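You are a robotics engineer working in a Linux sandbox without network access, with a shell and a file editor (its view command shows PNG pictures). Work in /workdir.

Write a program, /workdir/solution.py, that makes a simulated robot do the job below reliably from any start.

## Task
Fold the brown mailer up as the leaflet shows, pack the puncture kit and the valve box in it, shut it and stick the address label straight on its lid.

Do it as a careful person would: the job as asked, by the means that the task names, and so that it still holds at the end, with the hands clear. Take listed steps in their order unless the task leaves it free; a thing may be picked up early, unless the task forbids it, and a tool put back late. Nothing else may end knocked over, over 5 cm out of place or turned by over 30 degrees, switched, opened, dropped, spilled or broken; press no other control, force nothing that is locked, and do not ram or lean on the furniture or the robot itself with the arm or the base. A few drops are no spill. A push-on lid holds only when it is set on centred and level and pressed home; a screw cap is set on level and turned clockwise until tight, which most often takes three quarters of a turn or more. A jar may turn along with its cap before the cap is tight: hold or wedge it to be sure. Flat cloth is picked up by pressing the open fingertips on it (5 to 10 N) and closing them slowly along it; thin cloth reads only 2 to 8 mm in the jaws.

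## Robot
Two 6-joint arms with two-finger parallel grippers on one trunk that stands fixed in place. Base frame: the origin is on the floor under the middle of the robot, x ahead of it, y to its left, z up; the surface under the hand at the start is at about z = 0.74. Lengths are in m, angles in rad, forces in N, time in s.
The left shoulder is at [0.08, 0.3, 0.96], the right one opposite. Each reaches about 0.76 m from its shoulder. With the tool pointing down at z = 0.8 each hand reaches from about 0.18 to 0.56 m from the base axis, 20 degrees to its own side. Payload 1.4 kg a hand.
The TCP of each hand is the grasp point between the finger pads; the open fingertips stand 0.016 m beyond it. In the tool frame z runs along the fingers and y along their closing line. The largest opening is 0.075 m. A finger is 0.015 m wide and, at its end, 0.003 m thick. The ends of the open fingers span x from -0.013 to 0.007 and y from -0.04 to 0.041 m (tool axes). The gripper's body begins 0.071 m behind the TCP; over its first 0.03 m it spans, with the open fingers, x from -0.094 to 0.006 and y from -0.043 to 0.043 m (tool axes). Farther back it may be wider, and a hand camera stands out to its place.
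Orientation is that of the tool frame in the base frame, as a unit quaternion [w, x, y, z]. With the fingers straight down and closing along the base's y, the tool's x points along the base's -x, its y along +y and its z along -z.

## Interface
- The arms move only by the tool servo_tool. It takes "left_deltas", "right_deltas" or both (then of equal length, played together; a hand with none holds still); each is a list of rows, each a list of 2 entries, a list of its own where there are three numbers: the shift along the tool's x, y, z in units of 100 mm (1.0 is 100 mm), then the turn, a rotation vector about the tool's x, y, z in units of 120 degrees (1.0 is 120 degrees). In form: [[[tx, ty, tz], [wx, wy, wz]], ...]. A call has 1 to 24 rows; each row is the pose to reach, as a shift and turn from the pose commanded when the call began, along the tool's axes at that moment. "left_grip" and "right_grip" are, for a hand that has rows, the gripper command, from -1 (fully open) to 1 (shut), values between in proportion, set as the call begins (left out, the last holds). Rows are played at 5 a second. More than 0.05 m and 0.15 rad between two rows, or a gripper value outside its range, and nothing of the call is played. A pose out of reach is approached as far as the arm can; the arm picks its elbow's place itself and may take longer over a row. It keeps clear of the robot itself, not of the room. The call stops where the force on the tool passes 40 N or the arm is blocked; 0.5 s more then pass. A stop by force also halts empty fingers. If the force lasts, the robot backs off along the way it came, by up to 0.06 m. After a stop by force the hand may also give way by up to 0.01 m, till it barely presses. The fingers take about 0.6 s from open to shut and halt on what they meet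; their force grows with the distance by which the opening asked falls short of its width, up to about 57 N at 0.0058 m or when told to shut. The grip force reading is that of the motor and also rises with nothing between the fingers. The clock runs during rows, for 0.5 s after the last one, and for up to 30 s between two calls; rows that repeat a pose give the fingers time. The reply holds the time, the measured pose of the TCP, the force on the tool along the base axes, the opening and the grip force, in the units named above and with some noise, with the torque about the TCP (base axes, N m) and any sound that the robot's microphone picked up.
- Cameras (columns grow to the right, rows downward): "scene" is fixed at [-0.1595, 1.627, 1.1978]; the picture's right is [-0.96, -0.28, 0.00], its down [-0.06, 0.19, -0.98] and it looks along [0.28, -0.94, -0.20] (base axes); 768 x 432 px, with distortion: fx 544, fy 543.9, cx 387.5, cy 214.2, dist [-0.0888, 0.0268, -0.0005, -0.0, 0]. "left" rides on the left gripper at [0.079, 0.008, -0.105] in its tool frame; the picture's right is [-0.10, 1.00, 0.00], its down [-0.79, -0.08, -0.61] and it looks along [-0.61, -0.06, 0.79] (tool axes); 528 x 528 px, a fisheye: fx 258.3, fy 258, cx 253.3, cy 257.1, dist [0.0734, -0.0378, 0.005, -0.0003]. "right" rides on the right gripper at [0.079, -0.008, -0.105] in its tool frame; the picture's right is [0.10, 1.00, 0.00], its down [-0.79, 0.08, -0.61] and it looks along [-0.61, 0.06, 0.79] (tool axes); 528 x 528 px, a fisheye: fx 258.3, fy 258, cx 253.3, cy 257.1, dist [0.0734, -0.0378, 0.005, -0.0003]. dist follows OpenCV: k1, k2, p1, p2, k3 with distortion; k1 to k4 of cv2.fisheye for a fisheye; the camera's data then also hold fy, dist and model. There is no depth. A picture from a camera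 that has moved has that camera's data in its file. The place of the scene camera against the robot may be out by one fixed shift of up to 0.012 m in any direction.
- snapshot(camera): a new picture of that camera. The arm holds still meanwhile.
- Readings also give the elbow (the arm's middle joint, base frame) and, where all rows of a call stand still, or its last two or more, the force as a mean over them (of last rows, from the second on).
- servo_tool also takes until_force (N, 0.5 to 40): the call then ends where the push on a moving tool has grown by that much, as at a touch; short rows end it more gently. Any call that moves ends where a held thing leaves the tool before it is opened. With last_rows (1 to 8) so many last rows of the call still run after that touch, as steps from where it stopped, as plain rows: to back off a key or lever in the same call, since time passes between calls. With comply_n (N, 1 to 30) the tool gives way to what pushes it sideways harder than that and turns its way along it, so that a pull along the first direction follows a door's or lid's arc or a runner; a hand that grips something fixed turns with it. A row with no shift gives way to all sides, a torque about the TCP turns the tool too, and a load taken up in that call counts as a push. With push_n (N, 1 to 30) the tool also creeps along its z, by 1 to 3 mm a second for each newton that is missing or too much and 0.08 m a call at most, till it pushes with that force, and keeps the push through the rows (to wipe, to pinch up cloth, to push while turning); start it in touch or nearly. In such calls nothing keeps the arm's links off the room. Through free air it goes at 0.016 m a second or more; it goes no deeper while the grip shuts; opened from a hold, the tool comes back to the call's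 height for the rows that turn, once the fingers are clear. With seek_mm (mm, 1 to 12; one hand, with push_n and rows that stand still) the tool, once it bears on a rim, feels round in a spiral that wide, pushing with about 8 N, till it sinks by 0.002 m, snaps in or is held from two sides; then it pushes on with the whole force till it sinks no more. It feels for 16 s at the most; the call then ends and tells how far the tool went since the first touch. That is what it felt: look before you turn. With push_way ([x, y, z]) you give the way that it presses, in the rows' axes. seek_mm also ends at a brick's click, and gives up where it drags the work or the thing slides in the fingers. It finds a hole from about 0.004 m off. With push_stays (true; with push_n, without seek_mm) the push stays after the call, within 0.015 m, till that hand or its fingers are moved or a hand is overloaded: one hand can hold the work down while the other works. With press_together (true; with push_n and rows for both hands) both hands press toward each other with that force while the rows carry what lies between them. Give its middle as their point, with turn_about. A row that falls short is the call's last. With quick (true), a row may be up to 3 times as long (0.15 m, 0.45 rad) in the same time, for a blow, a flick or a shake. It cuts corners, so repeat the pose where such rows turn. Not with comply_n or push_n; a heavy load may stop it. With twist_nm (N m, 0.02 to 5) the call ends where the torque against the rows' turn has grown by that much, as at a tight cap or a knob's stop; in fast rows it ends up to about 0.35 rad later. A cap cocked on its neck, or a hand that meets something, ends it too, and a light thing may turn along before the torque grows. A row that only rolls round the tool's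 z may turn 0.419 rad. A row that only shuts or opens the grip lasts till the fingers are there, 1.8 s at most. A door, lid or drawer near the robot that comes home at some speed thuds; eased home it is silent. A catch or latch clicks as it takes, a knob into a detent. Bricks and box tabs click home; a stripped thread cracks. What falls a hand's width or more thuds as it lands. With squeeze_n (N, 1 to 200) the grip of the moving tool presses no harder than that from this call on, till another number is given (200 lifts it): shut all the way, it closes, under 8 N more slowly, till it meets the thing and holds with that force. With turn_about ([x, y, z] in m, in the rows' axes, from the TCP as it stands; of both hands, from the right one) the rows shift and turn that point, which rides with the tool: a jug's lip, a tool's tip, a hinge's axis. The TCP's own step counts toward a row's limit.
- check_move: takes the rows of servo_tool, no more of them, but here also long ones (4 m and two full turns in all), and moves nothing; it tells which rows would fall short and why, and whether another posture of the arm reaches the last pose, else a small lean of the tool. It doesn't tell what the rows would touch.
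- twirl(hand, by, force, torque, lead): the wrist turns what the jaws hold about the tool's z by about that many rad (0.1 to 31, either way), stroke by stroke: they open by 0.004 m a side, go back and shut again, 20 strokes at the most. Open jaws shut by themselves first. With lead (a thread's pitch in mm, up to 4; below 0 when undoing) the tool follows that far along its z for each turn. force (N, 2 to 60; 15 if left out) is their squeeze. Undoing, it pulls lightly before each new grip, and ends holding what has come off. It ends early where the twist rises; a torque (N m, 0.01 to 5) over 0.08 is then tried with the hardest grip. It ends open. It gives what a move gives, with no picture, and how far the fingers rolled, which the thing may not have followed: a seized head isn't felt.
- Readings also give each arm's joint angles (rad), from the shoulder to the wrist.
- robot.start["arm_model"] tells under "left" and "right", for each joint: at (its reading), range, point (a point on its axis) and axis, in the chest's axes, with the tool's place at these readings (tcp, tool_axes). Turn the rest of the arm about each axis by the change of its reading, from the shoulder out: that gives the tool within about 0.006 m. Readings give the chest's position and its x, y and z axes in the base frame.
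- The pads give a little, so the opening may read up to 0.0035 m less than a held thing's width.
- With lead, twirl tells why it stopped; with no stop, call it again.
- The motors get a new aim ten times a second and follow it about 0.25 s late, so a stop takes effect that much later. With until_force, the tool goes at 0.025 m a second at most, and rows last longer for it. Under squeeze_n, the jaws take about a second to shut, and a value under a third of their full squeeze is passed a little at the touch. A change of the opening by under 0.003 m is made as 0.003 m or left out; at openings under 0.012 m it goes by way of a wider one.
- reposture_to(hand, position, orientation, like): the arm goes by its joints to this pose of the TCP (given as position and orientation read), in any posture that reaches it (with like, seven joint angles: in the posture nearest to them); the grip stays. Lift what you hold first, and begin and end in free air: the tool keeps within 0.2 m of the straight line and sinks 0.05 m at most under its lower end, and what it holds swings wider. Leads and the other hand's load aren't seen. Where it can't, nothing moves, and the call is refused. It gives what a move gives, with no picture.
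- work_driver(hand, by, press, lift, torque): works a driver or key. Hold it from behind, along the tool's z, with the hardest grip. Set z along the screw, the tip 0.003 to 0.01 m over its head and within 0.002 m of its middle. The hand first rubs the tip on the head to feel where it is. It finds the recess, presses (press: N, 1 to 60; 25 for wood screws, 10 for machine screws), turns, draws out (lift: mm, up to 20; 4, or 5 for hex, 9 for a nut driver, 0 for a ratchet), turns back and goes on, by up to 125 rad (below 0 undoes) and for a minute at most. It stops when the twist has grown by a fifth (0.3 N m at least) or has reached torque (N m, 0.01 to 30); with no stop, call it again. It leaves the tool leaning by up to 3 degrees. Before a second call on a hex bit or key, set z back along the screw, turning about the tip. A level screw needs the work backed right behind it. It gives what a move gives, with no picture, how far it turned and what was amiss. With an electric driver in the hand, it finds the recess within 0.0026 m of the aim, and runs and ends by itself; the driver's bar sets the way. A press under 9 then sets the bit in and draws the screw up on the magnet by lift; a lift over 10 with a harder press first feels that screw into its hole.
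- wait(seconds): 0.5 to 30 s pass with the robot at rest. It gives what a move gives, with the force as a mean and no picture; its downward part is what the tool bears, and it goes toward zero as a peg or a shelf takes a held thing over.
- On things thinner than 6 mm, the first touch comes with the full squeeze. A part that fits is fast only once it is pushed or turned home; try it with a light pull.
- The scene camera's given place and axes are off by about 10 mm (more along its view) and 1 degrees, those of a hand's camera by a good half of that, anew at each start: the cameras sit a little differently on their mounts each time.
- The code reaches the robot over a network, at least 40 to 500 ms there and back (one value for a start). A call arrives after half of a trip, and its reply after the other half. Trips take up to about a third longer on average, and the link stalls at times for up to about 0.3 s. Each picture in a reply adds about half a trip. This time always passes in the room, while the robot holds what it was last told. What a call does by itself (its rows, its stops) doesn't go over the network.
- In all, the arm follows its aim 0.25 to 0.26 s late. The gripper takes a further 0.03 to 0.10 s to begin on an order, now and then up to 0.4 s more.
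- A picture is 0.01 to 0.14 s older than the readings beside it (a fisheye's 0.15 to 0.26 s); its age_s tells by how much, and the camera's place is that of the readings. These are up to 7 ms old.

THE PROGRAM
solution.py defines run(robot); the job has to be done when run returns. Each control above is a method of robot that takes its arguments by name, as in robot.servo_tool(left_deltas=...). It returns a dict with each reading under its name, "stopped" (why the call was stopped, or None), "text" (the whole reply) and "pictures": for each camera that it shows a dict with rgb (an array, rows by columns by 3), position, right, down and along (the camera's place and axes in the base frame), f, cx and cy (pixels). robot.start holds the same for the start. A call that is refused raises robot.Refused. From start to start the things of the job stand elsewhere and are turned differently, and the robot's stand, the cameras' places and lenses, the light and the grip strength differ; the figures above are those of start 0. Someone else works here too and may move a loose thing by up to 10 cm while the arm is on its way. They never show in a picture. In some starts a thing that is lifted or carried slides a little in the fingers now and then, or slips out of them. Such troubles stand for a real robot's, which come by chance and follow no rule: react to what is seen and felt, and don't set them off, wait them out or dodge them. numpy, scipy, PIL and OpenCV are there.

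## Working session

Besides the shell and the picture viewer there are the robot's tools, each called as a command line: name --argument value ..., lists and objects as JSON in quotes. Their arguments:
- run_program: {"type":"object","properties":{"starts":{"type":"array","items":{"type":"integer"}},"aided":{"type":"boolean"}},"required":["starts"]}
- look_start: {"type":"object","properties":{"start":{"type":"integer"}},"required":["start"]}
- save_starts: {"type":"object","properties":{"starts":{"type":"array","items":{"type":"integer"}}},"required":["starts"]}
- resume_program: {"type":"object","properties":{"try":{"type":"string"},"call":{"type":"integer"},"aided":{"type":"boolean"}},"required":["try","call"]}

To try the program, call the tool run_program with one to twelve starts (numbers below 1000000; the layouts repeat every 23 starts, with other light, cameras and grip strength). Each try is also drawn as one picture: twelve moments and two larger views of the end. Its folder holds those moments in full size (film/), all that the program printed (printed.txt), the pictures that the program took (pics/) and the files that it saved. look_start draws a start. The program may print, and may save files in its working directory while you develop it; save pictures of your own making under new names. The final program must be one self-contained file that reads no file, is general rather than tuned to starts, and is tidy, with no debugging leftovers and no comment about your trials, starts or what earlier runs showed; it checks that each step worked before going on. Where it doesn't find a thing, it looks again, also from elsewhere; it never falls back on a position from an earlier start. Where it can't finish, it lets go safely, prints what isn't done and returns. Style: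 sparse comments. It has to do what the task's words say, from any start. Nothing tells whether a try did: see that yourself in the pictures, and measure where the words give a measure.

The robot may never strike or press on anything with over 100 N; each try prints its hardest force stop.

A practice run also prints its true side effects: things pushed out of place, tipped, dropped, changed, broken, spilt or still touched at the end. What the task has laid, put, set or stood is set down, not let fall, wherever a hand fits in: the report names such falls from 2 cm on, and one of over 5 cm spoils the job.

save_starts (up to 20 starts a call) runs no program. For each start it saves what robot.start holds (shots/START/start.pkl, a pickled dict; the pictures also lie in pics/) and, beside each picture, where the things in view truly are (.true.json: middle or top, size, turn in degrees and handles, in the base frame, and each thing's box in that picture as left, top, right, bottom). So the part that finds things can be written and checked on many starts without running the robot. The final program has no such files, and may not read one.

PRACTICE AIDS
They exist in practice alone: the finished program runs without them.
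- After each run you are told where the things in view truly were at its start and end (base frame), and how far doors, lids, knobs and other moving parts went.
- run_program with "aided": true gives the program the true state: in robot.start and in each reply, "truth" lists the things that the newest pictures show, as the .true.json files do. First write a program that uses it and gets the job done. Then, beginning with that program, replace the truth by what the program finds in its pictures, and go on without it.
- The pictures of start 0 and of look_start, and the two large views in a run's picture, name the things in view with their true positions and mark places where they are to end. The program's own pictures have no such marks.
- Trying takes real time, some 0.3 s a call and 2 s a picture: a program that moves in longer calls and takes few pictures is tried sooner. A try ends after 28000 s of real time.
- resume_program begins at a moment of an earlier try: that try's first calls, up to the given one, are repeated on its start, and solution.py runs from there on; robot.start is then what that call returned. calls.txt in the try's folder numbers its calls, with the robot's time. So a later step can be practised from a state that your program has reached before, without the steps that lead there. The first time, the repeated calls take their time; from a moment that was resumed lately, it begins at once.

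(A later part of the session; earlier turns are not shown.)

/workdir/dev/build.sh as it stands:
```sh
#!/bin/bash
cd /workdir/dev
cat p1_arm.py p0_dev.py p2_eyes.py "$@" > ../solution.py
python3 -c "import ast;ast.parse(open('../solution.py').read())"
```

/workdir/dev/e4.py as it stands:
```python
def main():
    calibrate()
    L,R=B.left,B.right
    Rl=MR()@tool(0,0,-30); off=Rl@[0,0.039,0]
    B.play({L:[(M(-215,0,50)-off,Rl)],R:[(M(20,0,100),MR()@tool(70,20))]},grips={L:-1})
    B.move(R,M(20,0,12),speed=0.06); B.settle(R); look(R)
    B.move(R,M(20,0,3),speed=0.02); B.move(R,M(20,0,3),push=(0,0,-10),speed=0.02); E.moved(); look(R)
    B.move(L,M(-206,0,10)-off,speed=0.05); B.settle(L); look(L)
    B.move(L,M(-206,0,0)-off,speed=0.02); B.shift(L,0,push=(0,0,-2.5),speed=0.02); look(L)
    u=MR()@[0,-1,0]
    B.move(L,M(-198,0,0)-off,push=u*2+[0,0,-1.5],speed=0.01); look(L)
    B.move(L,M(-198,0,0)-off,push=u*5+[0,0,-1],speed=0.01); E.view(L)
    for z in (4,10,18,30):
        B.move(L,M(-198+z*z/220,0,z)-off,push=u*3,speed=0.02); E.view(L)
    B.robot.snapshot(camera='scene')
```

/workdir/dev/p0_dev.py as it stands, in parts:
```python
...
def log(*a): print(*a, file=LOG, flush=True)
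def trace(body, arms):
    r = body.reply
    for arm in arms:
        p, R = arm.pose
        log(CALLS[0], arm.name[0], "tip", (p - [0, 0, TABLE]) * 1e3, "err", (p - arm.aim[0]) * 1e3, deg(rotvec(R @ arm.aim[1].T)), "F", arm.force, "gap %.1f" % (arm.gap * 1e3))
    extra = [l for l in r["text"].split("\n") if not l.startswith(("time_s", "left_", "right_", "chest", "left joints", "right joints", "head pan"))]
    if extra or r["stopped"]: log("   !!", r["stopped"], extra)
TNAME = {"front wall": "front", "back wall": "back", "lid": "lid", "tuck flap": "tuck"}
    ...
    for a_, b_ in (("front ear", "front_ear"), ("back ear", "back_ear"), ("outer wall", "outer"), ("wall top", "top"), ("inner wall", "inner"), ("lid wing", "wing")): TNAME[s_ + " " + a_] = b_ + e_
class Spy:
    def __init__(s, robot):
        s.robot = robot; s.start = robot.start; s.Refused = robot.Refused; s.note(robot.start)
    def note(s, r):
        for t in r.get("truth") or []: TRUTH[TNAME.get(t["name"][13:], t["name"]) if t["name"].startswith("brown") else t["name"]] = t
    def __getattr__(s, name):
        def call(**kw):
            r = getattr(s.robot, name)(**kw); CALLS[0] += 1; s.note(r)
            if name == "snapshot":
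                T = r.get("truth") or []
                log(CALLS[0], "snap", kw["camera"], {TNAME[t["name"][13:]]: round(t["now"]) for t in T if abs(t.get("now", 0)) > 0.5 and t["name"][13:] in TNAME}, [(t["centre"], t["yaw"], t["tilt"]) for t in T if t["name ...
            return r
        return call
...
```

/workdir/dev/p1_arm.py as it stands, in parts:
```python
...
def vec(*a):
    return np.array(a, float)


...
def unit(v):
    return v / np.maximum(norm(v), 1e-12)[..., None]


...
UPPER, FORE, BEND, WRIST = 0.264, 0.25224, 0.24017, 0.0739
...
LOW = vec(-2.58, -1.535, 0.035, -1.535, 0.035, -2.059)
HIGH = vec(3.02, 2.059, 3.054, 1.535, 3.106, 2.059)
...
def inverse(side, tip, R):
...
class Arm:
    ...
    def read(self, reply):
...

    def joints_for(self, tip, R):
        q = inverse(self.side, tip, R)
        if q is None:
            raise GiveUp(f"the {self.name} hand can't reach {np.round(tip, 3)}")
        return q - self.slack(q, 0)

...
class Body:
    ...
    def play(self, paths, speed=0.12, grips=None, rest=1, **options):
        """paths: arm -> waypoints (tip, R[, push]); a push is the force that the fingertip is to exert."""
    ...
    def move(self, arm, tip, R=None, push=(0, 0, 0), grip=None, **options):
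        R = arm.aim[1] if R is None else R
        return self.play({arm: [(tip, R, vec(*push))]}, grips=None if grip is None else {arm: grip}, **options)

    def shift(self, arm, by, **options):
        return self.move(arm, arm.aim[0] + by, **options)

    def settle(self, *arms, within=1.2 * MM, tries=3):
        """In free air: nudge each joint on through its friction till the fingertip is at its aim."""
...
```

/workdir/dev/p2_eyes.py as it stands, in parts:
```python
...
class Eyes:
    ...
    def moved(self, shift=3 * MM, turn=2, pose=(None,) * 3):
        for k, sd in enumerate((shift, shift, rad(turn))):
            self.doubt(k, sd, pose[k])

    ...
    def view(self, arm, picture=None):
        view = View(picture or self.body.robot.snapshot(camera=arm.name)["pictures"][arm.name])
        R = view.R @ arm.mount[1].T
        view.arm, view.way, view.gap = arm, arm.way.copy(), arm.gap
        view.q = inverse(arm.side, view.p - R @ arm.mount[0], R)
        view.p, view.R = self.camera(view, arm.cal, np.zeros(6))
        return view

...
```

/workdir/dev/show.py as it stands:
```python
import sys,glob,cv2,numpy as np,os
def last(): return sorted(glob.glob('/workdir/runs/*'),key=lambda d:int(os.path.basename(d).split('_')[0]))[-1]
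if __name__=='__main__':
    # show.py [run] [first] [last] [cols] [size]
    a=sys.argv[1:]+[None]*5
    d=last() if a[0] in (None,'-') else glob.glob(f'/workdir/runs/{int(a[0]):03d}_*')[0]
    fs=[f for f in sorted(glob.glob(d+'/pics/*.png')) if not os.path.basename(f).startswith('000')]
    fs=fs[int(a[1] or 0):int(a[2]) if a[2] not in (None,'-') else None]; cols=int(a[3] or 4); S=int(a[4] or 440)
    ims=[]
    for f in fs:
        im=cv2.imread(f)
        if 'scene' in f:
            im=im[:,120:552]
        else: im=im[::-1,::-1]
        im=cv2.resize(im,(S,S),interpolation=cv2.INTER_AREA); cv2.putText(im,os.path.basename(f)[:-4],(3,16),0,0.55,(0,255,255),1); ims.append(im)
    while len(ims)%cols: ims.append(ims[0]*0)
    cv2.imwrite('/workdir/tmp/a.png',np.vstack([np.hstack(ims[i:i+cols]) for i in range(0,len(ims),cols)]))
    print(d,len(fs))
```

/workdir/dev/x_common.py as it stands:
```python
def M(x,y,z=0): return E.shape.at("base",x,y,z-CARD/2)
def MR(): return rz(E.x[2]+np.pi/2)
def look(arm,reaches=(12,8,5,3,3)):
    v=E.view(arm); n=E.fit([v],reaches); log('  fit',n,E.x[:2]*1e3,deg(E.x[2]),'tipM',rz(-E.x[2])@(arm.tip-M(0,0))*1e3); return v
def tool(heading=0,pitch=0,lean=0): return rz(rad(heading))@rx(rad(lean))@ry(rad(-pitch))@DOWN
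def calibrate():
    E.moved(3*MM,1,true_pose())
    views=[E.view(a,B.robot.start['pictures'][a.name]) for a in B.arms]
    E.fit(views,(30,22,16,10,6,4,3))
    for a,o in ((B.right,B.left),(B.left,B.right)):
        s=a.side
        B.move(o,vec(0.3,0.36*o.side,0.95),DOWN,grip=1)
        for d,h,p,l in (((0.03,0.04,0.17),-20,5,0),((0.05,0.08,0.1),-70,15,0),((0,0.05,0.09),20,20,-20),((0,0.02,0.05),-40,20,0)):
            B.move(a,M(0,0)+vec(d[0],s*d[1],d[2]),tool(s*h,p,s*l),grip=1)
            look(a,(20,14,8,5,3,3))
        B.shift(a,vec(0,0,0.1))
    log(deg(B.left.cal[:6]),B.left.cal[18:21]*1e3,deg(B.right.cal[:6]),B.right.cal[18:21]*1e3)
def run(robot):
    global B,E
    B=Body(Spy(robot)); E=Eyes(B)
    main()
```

View /workdir/tmp/a.png

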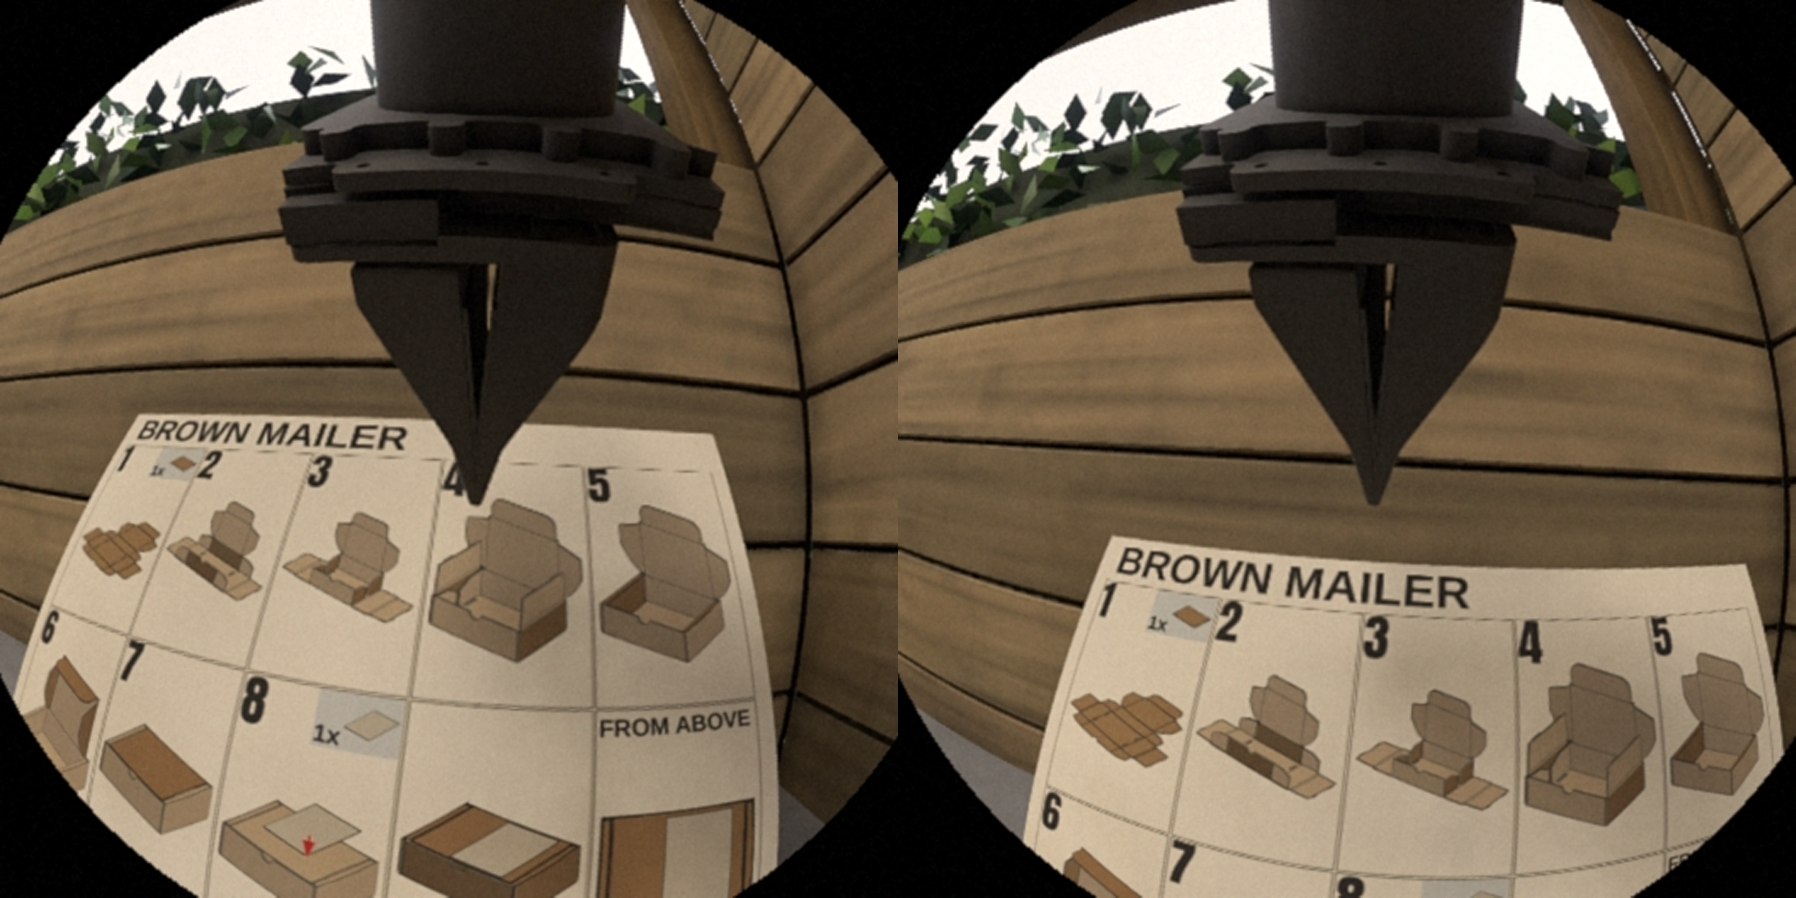

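```bash
cd /workdir/dev; python3 - <<'E'
s=open('p1_arm.py').read()
s=s.replace('''    def joints_for(self, tip, R):''','''    def reaches(self, tip, R, margin=0.1):
        q = inverse(self.side, tip, R)
        return q is not None and q[2] > BEND + 3 * margin and np.all((q > LOW + margin) & (q < HIGH - margin))

    def joints_for(self, tip, R):''')
open('p1_arm.py','w').write(s)
s=open('x_common.py').read()
s=s.replace('''        for d,h,p,l in (((0.03,0.04,0.17),-20,5,0),((0.05,0.08,0.1),-70,15,0),((0,0.05,0.09),20,20,-20),((0,0.02,0.05),-40,20,0)):
            B.move(a,M(0,0)+vec(d[0],s*d[1],d[2]),tool(s*h,p,s*l),grip=1)
''','''        for d,h,p,l in (((0.03,0.04,0.17),-20,5,0),((0.05,0.08,0.1),-70,15,0),((0,0.05,0.09),20,20,-20),((0,0.02,0.05),-40,20,0)):
            t=M(0,0)+vec(d[0],s*d[1],d[2]); Rt=tool(s*h,p,s*l)
            while not a.reaches(t,Rt): t=t+0.01*unit(vec(0.25,s*0.3,t[2])-t)
            B.move(a,t,Rt,grip=1)
''')
open('x_common.py','w').write(s)
E
./build.sh x_common.py e4.py
```

```text
(no output)
```

run_program --starts '[6]' --aided true

```text
start 6: the program ran to its end; ended at 75 s after 52 calls; force stops 0; side effects: spares box is still touched; picture: runs/009_start6/film.png
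truly, at the start (base frame, m): brown mailer middle [0.34, 0.121, 0.741], turned -109.0 degrees; puncture kit middle [0.359, 0.399, 0.748], turned -168.0 degrees; brown mailer inside top [0.344, 0.12, 0.743], turned -109.0 degrees; valve box middle [0.493, 0.376, 0.748], turned 126.0 degrees; address label middle [0.512, -0.208, 0.815], turned -69.0 degrees; brown mailer right outer wall middle [0.304, 0.016, 0.741], turned to 0.0 degrees (shut 90.0, open 0.0); brown mailer right wall top middle [0.294, -0.013, 0.741], turned to 0.0 degrees (shut 90.0, open 0.0); brown mailer right front ear middle [0.223, 0.048, 0.741], turned to -0.0 degrees (shut 90.0, open 0.0); brown mailer right inner wall middle [0.285, -0.042, 0.741], turned to 0.0 degrees (shut 90.0, open 0.0); brown mailer left front ear middle [0.292, 0.251, 0.741], turned to -0.0 degrees (shut 90.0, open 0.0); brown mailer right back ear middle [0.389, -0.009, 0.741], turned to 0.0 degrees (shut 90.0, open 0.0); brown mailer front wall middle [0.256, 0.15, 0.741], turned to 0.0 degrees (shut 90.0, open 0.0); brown mailer left wall top middle [0.386, 0.255, 0.741], turned to 0.0 degrees (shut 90.0, open 0.0); brown mailer left outer wall middle [0.376, 0.226, 0.741], turned to 0.0 degrees (shut 90.0, open 0.0); brown mailer left inner wall middle [0.396, 0.284, 0.741], turned to 0.0 degrees (shut 90.0, open 0.0); brown mailer back wall middle [0.425, 0.092, 0.741], turned to -0.0 degrees (shut 90.0, open 0.0)
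truly, at the end (base frame, m): brown mailer middle [0.34, 0.121, 0.741], turned -109.0 degrees; puncture kit middle [0.359, 0.399, 0.748], turned -168.0 degrees; brown mailer inside top [0.344, 0.12, 0.743], turned -109.0 degrees; valve box middle [0.493, 0.376, 0.748], turned 126.0 degrees; address label middle [0.512, -0.208, 0.815], turned -69.0 degrees; brown mailer left wall top middle [0.386, 0.255, 0.742], turned to -0.0 degrees (shut 90.0, open 0.0); brown mailer left inner wall middle [0.396, 0.284, 0.742], turned to 0.0 degrees (shut 90.0, open 0.0); brown mailer left outer wall middle [0.376, 0.226, 0.742], turned to 0.0 degrees (shut 90.0, open 0.0); brown mailer right outer wall middle [0.304, 0.016, 0.741], turned to 0.0 degrees (shut 90.0, open 0.0); brown mailer front wall middle [0.256, 0.15, 0.741], turned to 0.0 degrees (shut 90.0, open 0.0); brown mailer back wall middle [0.425, 0.092, 0.741], turned to 0.0 degrees (shut 90.0, open 0.0); brown mailer left front ear middle [0.292, 0.251, 0.742], turned to 0.0 degrees (shut 90.0, open 0.0); brown mailer right wall top middle [0.294, -0.013, 0.741], turned to -0.0 degrees (shut 90.0, open 0.0); brown mailer right front ear middle [0.223, 0.048, 0.741], turned to 0.0 degrees (shut 90.0, open 0.0); brown mailer left back ear middle [0.458, 0.194, 0.741], turned to 0.0 degrees (shut 90.0, open 0.0); brown mailer right back ear middle [0.389, -0.009, 0.741], turned to 0.0 degrees (shut 90.0, open 0.0)
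truly, parts that move: brown mailer right outer wall turns from 90 (shut) to 0 (open) degrees: 0 at the start, 0 to 0 on the way, 0 at the end; brown mailer right wall top turns from 90 (shut) to 0 (open) degrees: 0 at the start, 0 to 0 on the way, -0 at the end; brown mailer right front ear turns from 90 (shut) to 0 (open) degrees: -0 at the start, -0 to -0 on the way, 0 at the end; brown mailer right inner wall turns from 90 (shut) to 0 (open) degrees: 0 at the start, 0 to 0 on the way, 0 at the end; brown mailer left front ear turns from 90 (shut) to 0 (open) degrees: -0 at the start, -0 to -0 on the way, 0 at the end; brown mailer right back ear turns from 90 (shut) to 0 (open) degrees: 0 at the start, 0 to 0 on the way, 0 at the end; brown mailer front wall turns from 90 (shut) to 0 (open) degrees: 0 at the start, 0 to 0 on the way, 0 at the end; brown mailer left wall top turns from 90 (shut) to 0 (open) degrees: 0 at the start, 0 to 0 on the way, -0 at the end
```

```bash
cd /workdir; cat runs/009_start6/log.txt; python3 dev/show.py - 8 - 4 440
```

```text
1 l tip [299.5 359.7 210. ] err [-0.5 -0.3  0. ] [-0.2  0.   0.2] F [-1.9 -1.4 -1.4] gap 0.0
2 r tip [359.8  42.3 169.3] err [ 0.5 -0.9 -0.7] [-0.1 -0.2 -0.2] F [ 0.   1.4 -0.8] gap 0.0
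3 snap right {} [([0.34, 0.121, 0.741], -109.0, 0)]
  fit 225 [341.6 121.5] -107.70078806738027 tipM [ 68.   40.9 167.1]
4 r tip [391.8  41.7  98.1] err [ 0.2  0.2 -1.9] [-0.2  0.1  0. ] F [3.3 3.3 1.6] gap 0.0
5 snap right {} [([0.34, 0.121, 0.741], -109.0, 0)]
  fit 193 [343.1 123. ] -107.27069116172402 tipM [ 63.   70.1 100.5]
6 r tip [344.6  72.2  88.9] err [ 1.5 -0.8 -1.1] [-0.2  0.   0.3] F [1.4 1.3 0.6] gap 0.0
7 snap right {} [([0.34, 0.121, 0.741], -109.0, 0)]
  fit 191 [343.  122.9] -107.29402163349062 tipM [47.8 16.5 88.7]
8 r tip [343.3 103.2  50.2] err [0.3 0.3 0.2] [ 0.2 -0.  -0.3] F [-2.3 -3.3 -0.3] gap 0.0
9 snap right {} [([0.34, 0.121, 0.741], -109.0, 0)]
  fit 181 [343.1 123. ] -107.29632040052218 tipM [18.6  6.  50.6]
10 r tip [342.1 101.5 146.2] err [-1.  -1.7 -4.1] [-0.5  0.5  0.4] F [-0.9 -1.7 -1.4] gap 0.0
11 r tip [ 319.  -151.6  182.6] err [ 19.  208.4 -27.4] [ 3.2 -8.7 17.6] F [2.8 1.8 0.2] gap 0.0
12 r tip [ 300.  -360.1  209.2] err [-0.  -0.1 -0.8] [ 0.  -0.1  0.1] F [-2.9  1.2 -1.4] gap 0.0
13 l tip [372.7 163.  171.5] err [-0.4 -0.   1.5] [-0.   0.3  0.2] F [-0.8  1.4 -0.2] gap 0.0
14 snap left {} [([0.34, 0.121, 0.741], -109.0, 0)]
  fit 222 [341.5 124.7] -107.2111057603218 tipM [-51.3  16.5 175.8]
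15 l tip [389.6 205.3  99.9] err [-1.9  0.5 -0.1] [0.3 0.4 0.3] F [-0.5 -0.9  1.4] gap 0.0
16 snap left {} [([0.34, 0.121, 0.741], -109.0, 0)]
  fit 193 [339.4 125.8] -106.92042910150514 tipM [-89.7  23.6 100.5]
17 l tip [337.2 175.7  89. ] err [-2.1 -0.1 -1. ] [ 0.   0.2 -0.1] F [ 2.7  0.  -0.9] gap 0.0
18 snap left {} [([0.34, 0.121, 0.741], -109.0, 0)]
  fit 201 [339.5 126.3] -106.99655294990472 tipM [-47.4 -17.2  88.4]
19 l tip [339.8 146.9  49.7] err [ 0.3  0.6 -0.3] [ 0.2 -0.1  0.2] F [-2.1  0.7  0. ] gap 0.0
20 snap left {} [([0.34, 0.121, 0.741], -109.0, 0)]
  fit 152 [339.3 126.6] -106.98605745139888 tipM [-20.   -6.5  49.7]
21 l tip [338.5 147.9 149.4] err [-0.2  0.9 -0.7] [ 0.3 -0.3 -0.3] F [-0.3  0.7 -0.3] gap 0.0
[-2.2  0.  -0.6  1.5 -1.5  0.9] [-3.1  1.2  0.8] [ 1.7 -1.2  0.8 -4.2  0.6  2.3] [ 0.6 -0.6  4. ]
22 l tip [367.9 232.7 106. ] err [-24.3 -67.2  36.5] [  7.7 -13.9  -7.6] F [-2.8 -0.3  0.3] gap 74.9
22 r tip [ 319.4 -102.7  149.8] err [ -14.  -210.2   49.8] [ -4.2   8.1 -23.5] F [-2.9 -2.7 -2.3] gap 0.0
23 l tip [392.8 301.4  69.9] err [0.6 1.5 0.4] [ 0.3 -0.   0. ] F [-2.7 -1.   0.4] gap 74.9
23 r tip [332.  106.1 101.4] err [-1.4 -1.3  1.4] [-0.2  0.2  0. ] F [-1.5 -3.5 -0.8] gap 0.0
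24 r tip [333.1 107.5  14.5] err [-0.3  0.1  2.5] [-0.1 -0.2  0.4] F [-0.1 -0.1  1.1] gap 0.0
25 r tip [333.3 106.7  10.4] err [-0.1 -0.7 -1.6] [-0.1  0.1  0.1] F [ 1.  -0.3  0. ] gap 0.0
26 r tip [333.1 106.9  10.9] err [-0.3 -0.6 -1.1] [-0.1 -0.1 -0.3] F [1.3 1.7 0.2] gap 0.0
27 r tip [332.  107.7  11. ] err [-1.4  0.3 -1. ] [0.1 0.2 0. ] F [-0.2  0.8 -1.4] gap 0.0
28 snap right {} [([0.34, 0.121, 0.741], -109.0, 0)]
  fit 130 [339.5 127. ] -106.91090492626618 tipM [20.3 -1.4 10.3]
29 r tip [333.5 111.5   5.2] err [-0.2  3.6  2.2] [ 0.6 -0.1  0.1] F [ 0.6 -1.3  2.2] gap 0.0
30 r tip [333.1 110.1   3.9] err [-0.6  2.2  0.9] [ 0.3 -0.1  0.3] F [-0.2  0.4 13.4] gap 0.0
31 snap right {} [([0.34, 0.121, 0.741], -109.0, 0)]
  fit 123 [339.3 127.2] -107.12911996031472 tipM [17.8 -0.7  4.1]
32 l tip [387.8 293.4  29.5] err [-2.4  1.6 -0. ] [ 0.2  0.  -0.2] F [0.4 1.3 0.8] gap 74.9
33 l tip [389.2 291.3  28.8] err [-1.  -0.4 -0.7] [ 0.   0.3 -0. ] F [-2.2  0.1  0.6] gap 74.9
34 l tip [391.6 292.1  30.7] err [1.4 0.3 1.2] [0.  0.  0.2] F [-1.5 -1.1 -1. ] gap 74.9
35 l tip [389.2 291.9  29.1] err [-0.9  0.2 -0.4] [0.  0.3 0.1] F [ 1.6  0.2 -1.8] gap 74.9
36 snap left {} [([0.34, 0.121, 0.741], -109.0, 0)]
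  fit 165 [338.2 126.5] -106.93335068316487 tipM [-173.5    0.4   29.5]
37 l tip [388.  290.9  19. ] err [-0.3 -0.3 -0.5] [-0.1  0.2  0.1] F [0.5 1.1 1.6] gap 74.9
38 l tip [388.2 290.8  18.7] err [-0.2 -0.4 -0.8] [-0.   0.2  0.2] F [-0.2  1.1  4.5] gap 74.9
39 snap left {} [([0.34, 0.121, 0.741], -109.0, 0)]
  fit 157 [338.  126.2] -106.98966299557222 tipM [-172.1   -0.4   18.5]
40 l tip [387.9 285.3  18.6] err [ 2.   2.  -0.9] [ 0.5 -0.4  0.3] F [2.4 3.6 1.9] gap 74.9
41 snap left {} [([0.34, 0.121, 0.741], -109.0, 0)]
  fit 163 [337.9 126.1] -107.00557545194319 tipM [-166.9    1.3   18.4]
42 l tip [387.9 284.4  18.4] err [ 1.9  1.2 -1.1] [ 0.7 -0.2  0.5] F [-0.5  4.6  0.4] gap 74.9
43 snap left {} [([0.34, 0.121, 0.741], -109.0, 0)]
44 l tip [388.  282.7  20.7] err [ 2.  -0.4 -2.8] [ 0.8 -0.   0.1] F [0.5 3.2 0.3] gap 74.9
45 snap left {} [([0.34, 0.121, 0.741], -109.0, 0)]
46 l tip [381.7 274.   29.3] err [-4.2 -8.8 -0.2] [-0.8  1.6  0. ] F [ 0.4 -0.1 -1.6] gap 74.9
47 snap left {} [([0.34, 0.121, 0.741], -109.0, 0)]
48 l tip [380.9 272.9  37.9] err [-4.7 -8.8  0.4] [-0.9  1.6  0.2] F [ 0.4  0.4 -1.3] gap 74.9
49 snap left {} [([0.34, 0.121, 0.741], -109.0, 0)]
50 l tip [378.5 271.4  49.4] err [-6.3 -7.9 -0.1] [-1.   2.   0.1] F [-0.2  0.7 -1.2] gap 74.9
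51 snap left {} [([0.34, 0.121, 0.741], -109.0, 0)]
52 snap scene {} [([0.34, 0.121, 0.741], -109.0, 0)]
/workdir/runs/009_start6 11
```

View /workdir/tmp/a.png

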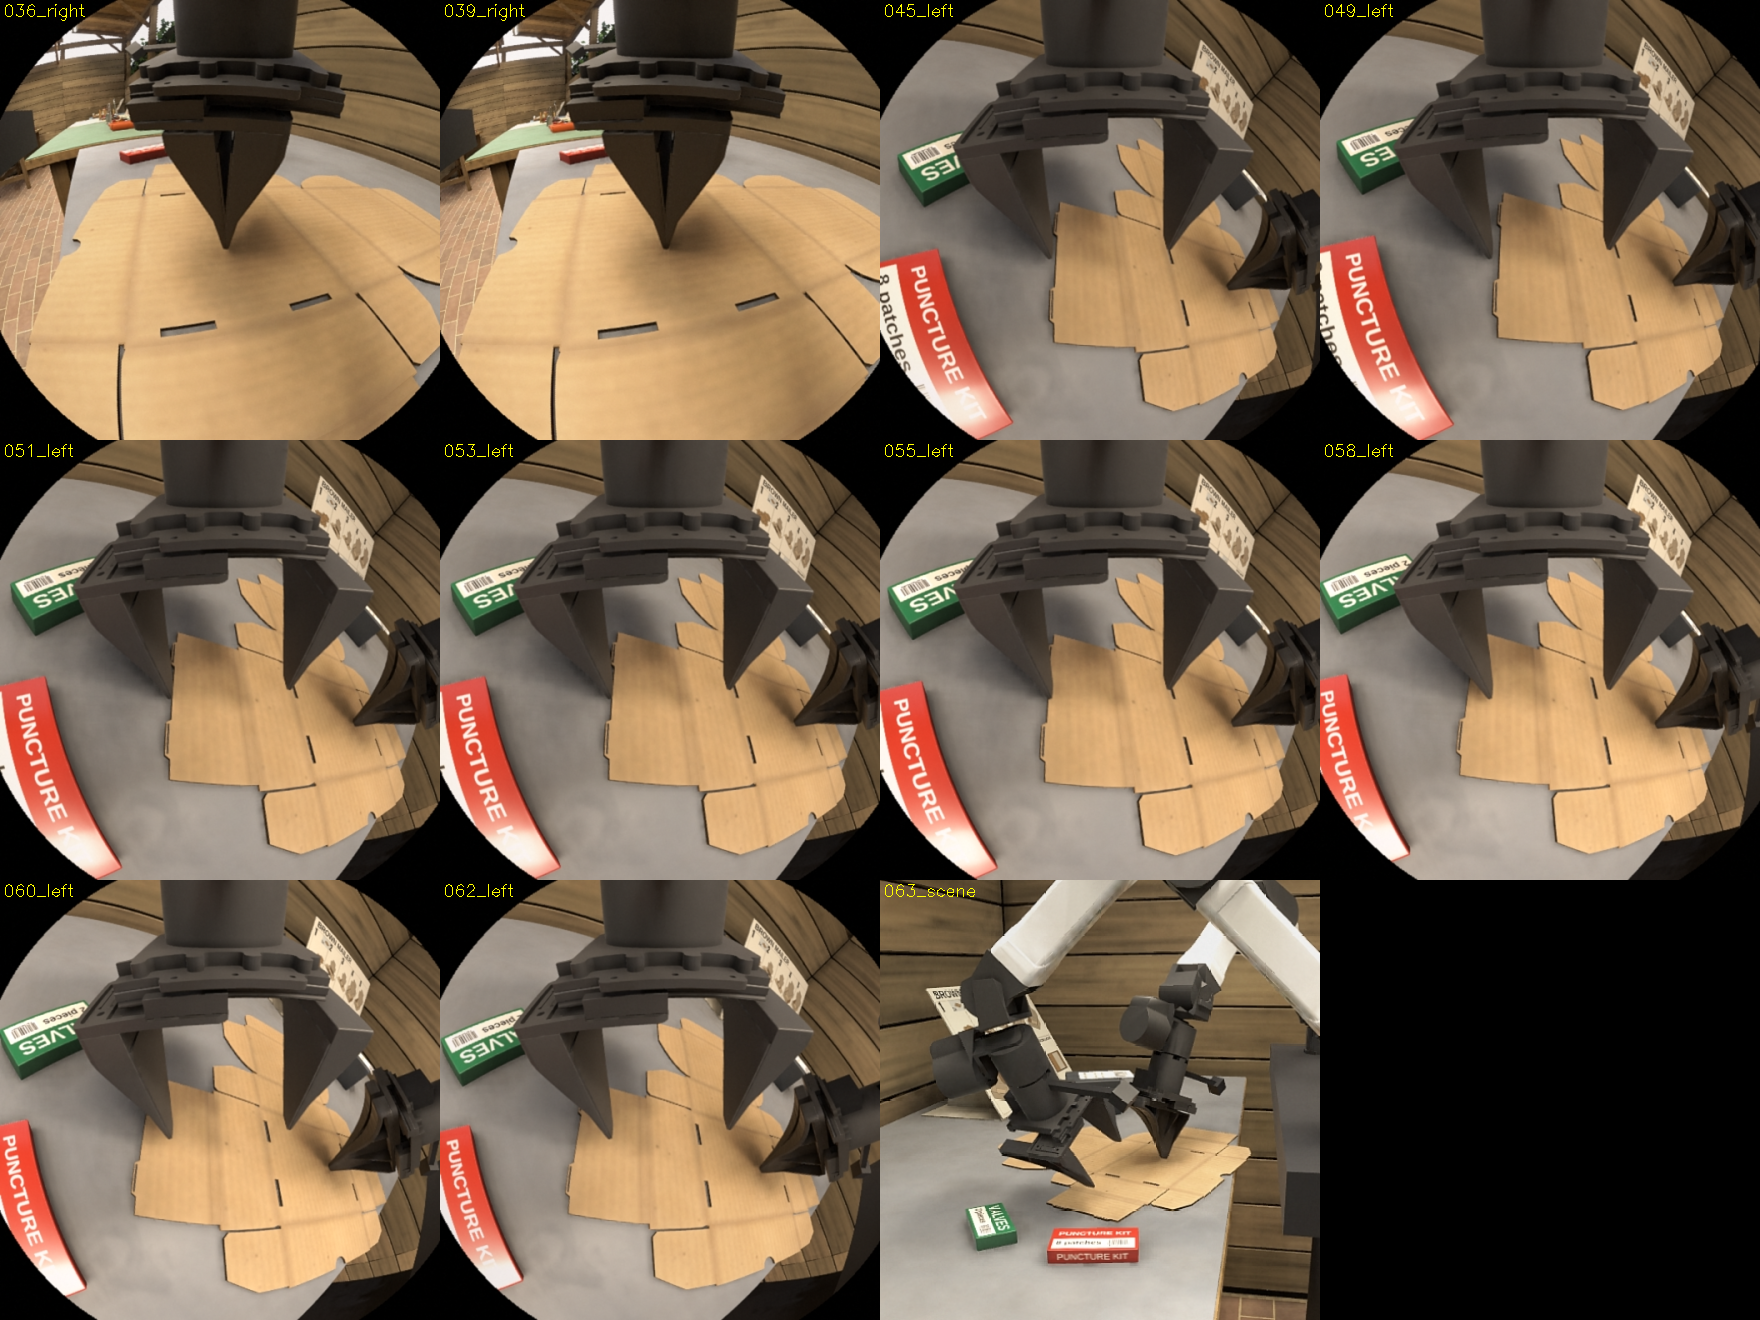

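```bash
cd /workdir/dev; python3 - <<'E'
s=open('p0_dev.py').read()
s=s.replace('''    extra = [l''','''    log("      truth", angles(r))
    extra = [l''')
s=s.replace('''class Spy:''','''def angles(r):
    T = r.get("truth") or []
    return {TNAME[t["name"][13:]]: t["now"] for t in T if abs(t.get("now", 0)) > 0.05 and t["name"][13:] in TNAME}, [(t["centre"], t["yaw"], t["tilt"]) for t in T if t["name"] == "brown mailer"]
class Spy:''')
open('p0_dev.py','w').write(s)
E
cat > e5.py <<'E'
def main():
    calibrate()
    L,R=B.left,B.right
    Rl=MR()@tool(0,0,-10); off=Rl@[0,0.0375,0]
    B.play({L:[(M(-215,0,50)-off,Rl)],R:[(M(20,0,100),MR()@tool(70,20))]},grips={L:-1})
    B.move(R,M(20,0,12),speed=0.06); B.settle(R); look(R)
    B.move(R,M(20,0,3),speed=0.02); B.move(R,M(20,0,3),push=(0,0,-15),speed=0.02); E.moved(); look(R)
    u=MR()@[0,-1,0]
    for lean,F in ((8,3),(8,7),(16,7),(30,9)):
        log('=== lean',lean,'F',F)
        Rl=MR()@tool(0,0,-lean); off=Rl@[0,0.0375,0]
        B.move(L,M(-206,0,10)-off,Rl,speed=0.05); B.settle(L); look(L)
        B.move(L,M(-204,0,0)-off,speed=0.02); B.shift(L,0,push=(0,0,-2.5),speed=0.02)
        B.move(L,M(-198,0,0)-off,push=u*F+[0,0,-1.5],speed=0.01); E.view(L)
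        for z in (2,4,7,10):
            B.move(L,M(-198+z*z/220,0,z)-off,push=u*F,speed=0.02)
        E.view(L)
        B.move(L,M(-215,0,12)-off,speed=0.03); E.view(L)
    B.robot.snapshot(camera='scene')
E
./build.sh x_common.py e5.py
```

```text
(no output)
```

run_program --starts '[6]' --aided true

```text
start 6: the program ran to its end; ended at 117 s after 92 calls; force stops 0; side effects: spares box is still touched; picture: runs/010_start6/film.png
truly, at the start (base frame, m): brown mailer middle [0.34, 0.121, 0.741], turned -109.0 degrees; puncture kit middle [0.359, 0.399, 0.748], turned -168.0 degrees; brown mailer inside top [0.344, 0.12, 0.743], turned -109.0 degrees; valve box middle [0.493, 0.376, 0.748], turned 126.0 degrees; address label middle [0.512, -0.208, 0.815], turned -69.0 degrees; brown mailer right outer wall middle [0.304, 0.016, 0.741], turned to 0.0 degrees (shut 90.0, open 0.0); brown mailer right wall top middle [0.294, -0.013, 0.741], turned to 0.0 degrees (shut 90.0, open 0.0); brown mailer right front ear middle [0.223, 0.048, 0.741], turned to -0.0 degrees (shut 90.0, open 0.0); brown mailer right inner wall middle [0.285, -0.042, 0.741], turned to 0.0 degrees (shut 90.0, open 0.0); brown mailer left front ear middle [0.292, 0.251, 0.741], turned to -0.0 degrees (shut 90.0, open 0.0); brown mailer right back ear middle [0.389, -0.009, 0.741], turned to 0.0 degrees (shut 90.0, open 0.0); brown mailer front wall middle [0.256, 0.15, 0.741], turned to 0.0 degrees (shut 90.0, open 0.0); brown mailer left wall top middle [0.386, 0.255, 0.741], turned to 0.0 degrees (shut 90.0, open 0.0); brown mailer left outer wall middle [0.376, 0.226, 0.741], turned to 0.0 degrees (shut 90.0, open 0.0); brown mailer left inner wall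 middle [0.396, 0.284, 0.741], turned to 0.0 degrees (shut 90.0, open 0.0); brown mailer back wall middle [0.425, 0.092, 0.741], turned to -0.0 degrees (shut 90.0, open 0.0)
truly, at the end (base frame, m): brown mailer middle [0.34, 0.121, 0.741], turned -109.0 degrees; puncture kit middle [0.359, 0.399, 0.748], turned -168.0 degrees; brown mailer inside top [0.344, 0.119, 0.743], turned -109.0 degrees; valve box middle [0.493, 0.376, 0.748], turned 126.0 degrees; address label middle [0.512, -0.208, 0.815], turned -69.0 degrees; brown mailer left inner wall middle [0.396, 0.284, 0.743], turned to 1.0 degrees (shut 90.0, open 0.0); brown mailer left wall top middle [0.386, 0.255, 0.742], turned to 1.0 degrees (shut 90.0, open 0.0); brown mailer right outer wall middle [0.304, 0.016, 0.742], turned to 0.0 degrees (shut 90.0, open 0.0); brown mailer left outer wall middle [0.376, 0.226, 0.742], turned to 0.2 degrees (shut 90.0, open 0.0); brown mailer front wall middle [0.256, 0.149, 0.742], turned to 0.0 degrees (shut 90.0, open 0.0); brown mailer back wall middle [0.425, 0.092, 0.741], turned to -0.0 degrees (shut 90.0, open 0.0); brown mailer right wall top middle [0.294, -0.014, 0.742], turned to -0.0 degrees (shut 90.0, open 0.0); brown mailer right front ear middle [0.223, 0.047, 0.742], turned to 0.0 degrees (shut 90.0, open 0.0); brown mailer right back ear middle [0.389, -0.009, 0.742], turned to 0.0 degrees (shut 90.0, open 0.0); brown mailer left back ear middle [0.458, 0.194, 0.742], turned to 0.0 degrees (shut 90.0, open 0.0); brown mailer left front ear middle [0.292, 0.25, 0.742], turned to 0.0 degrees (shut 90.0, open 0.0)
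truly, parts that move: brown mailer right outer wall turns from 90 (shut) to 0 (open) degrees: 0 at the start, 0 to 0 on the way, 0 at the end; brown mailer right wall top turns from 90 (shut) to 0 (open) degrees: 0 at the start, 0 to 0 on the way, -0 at the end; brown mailer right front ear turns from 90 (shut) to 0 (open) degrees: -0 at the start, -0 to -0 on the way, 0 at the end; brown mailer right inner wall turns from 90 (shut) to 0 (open) degrees: 0 at the start, 0 to 0 on the way, 0 at the end; brown mailer left front ear turns from 90 (shut) to 0 (open) degrees: -0 at the start, -0 to -0 on the way, 0 at the end; brown mailer right back ear turns from 90 (shut) to 0 (open) degrees: 0 at the start, 0 to 0 on the way, 0 at the end; brown mailer front wall turns from 90 (shut) to 0 (open) degrees: 0 at the start, 0 to 0 on the way, 0 at the end; brown mailer left wall top turns from 90 (shut) to 0 (open) degrees: 0 at the start, 0 to 6.2 on the way, 1 at the end
```

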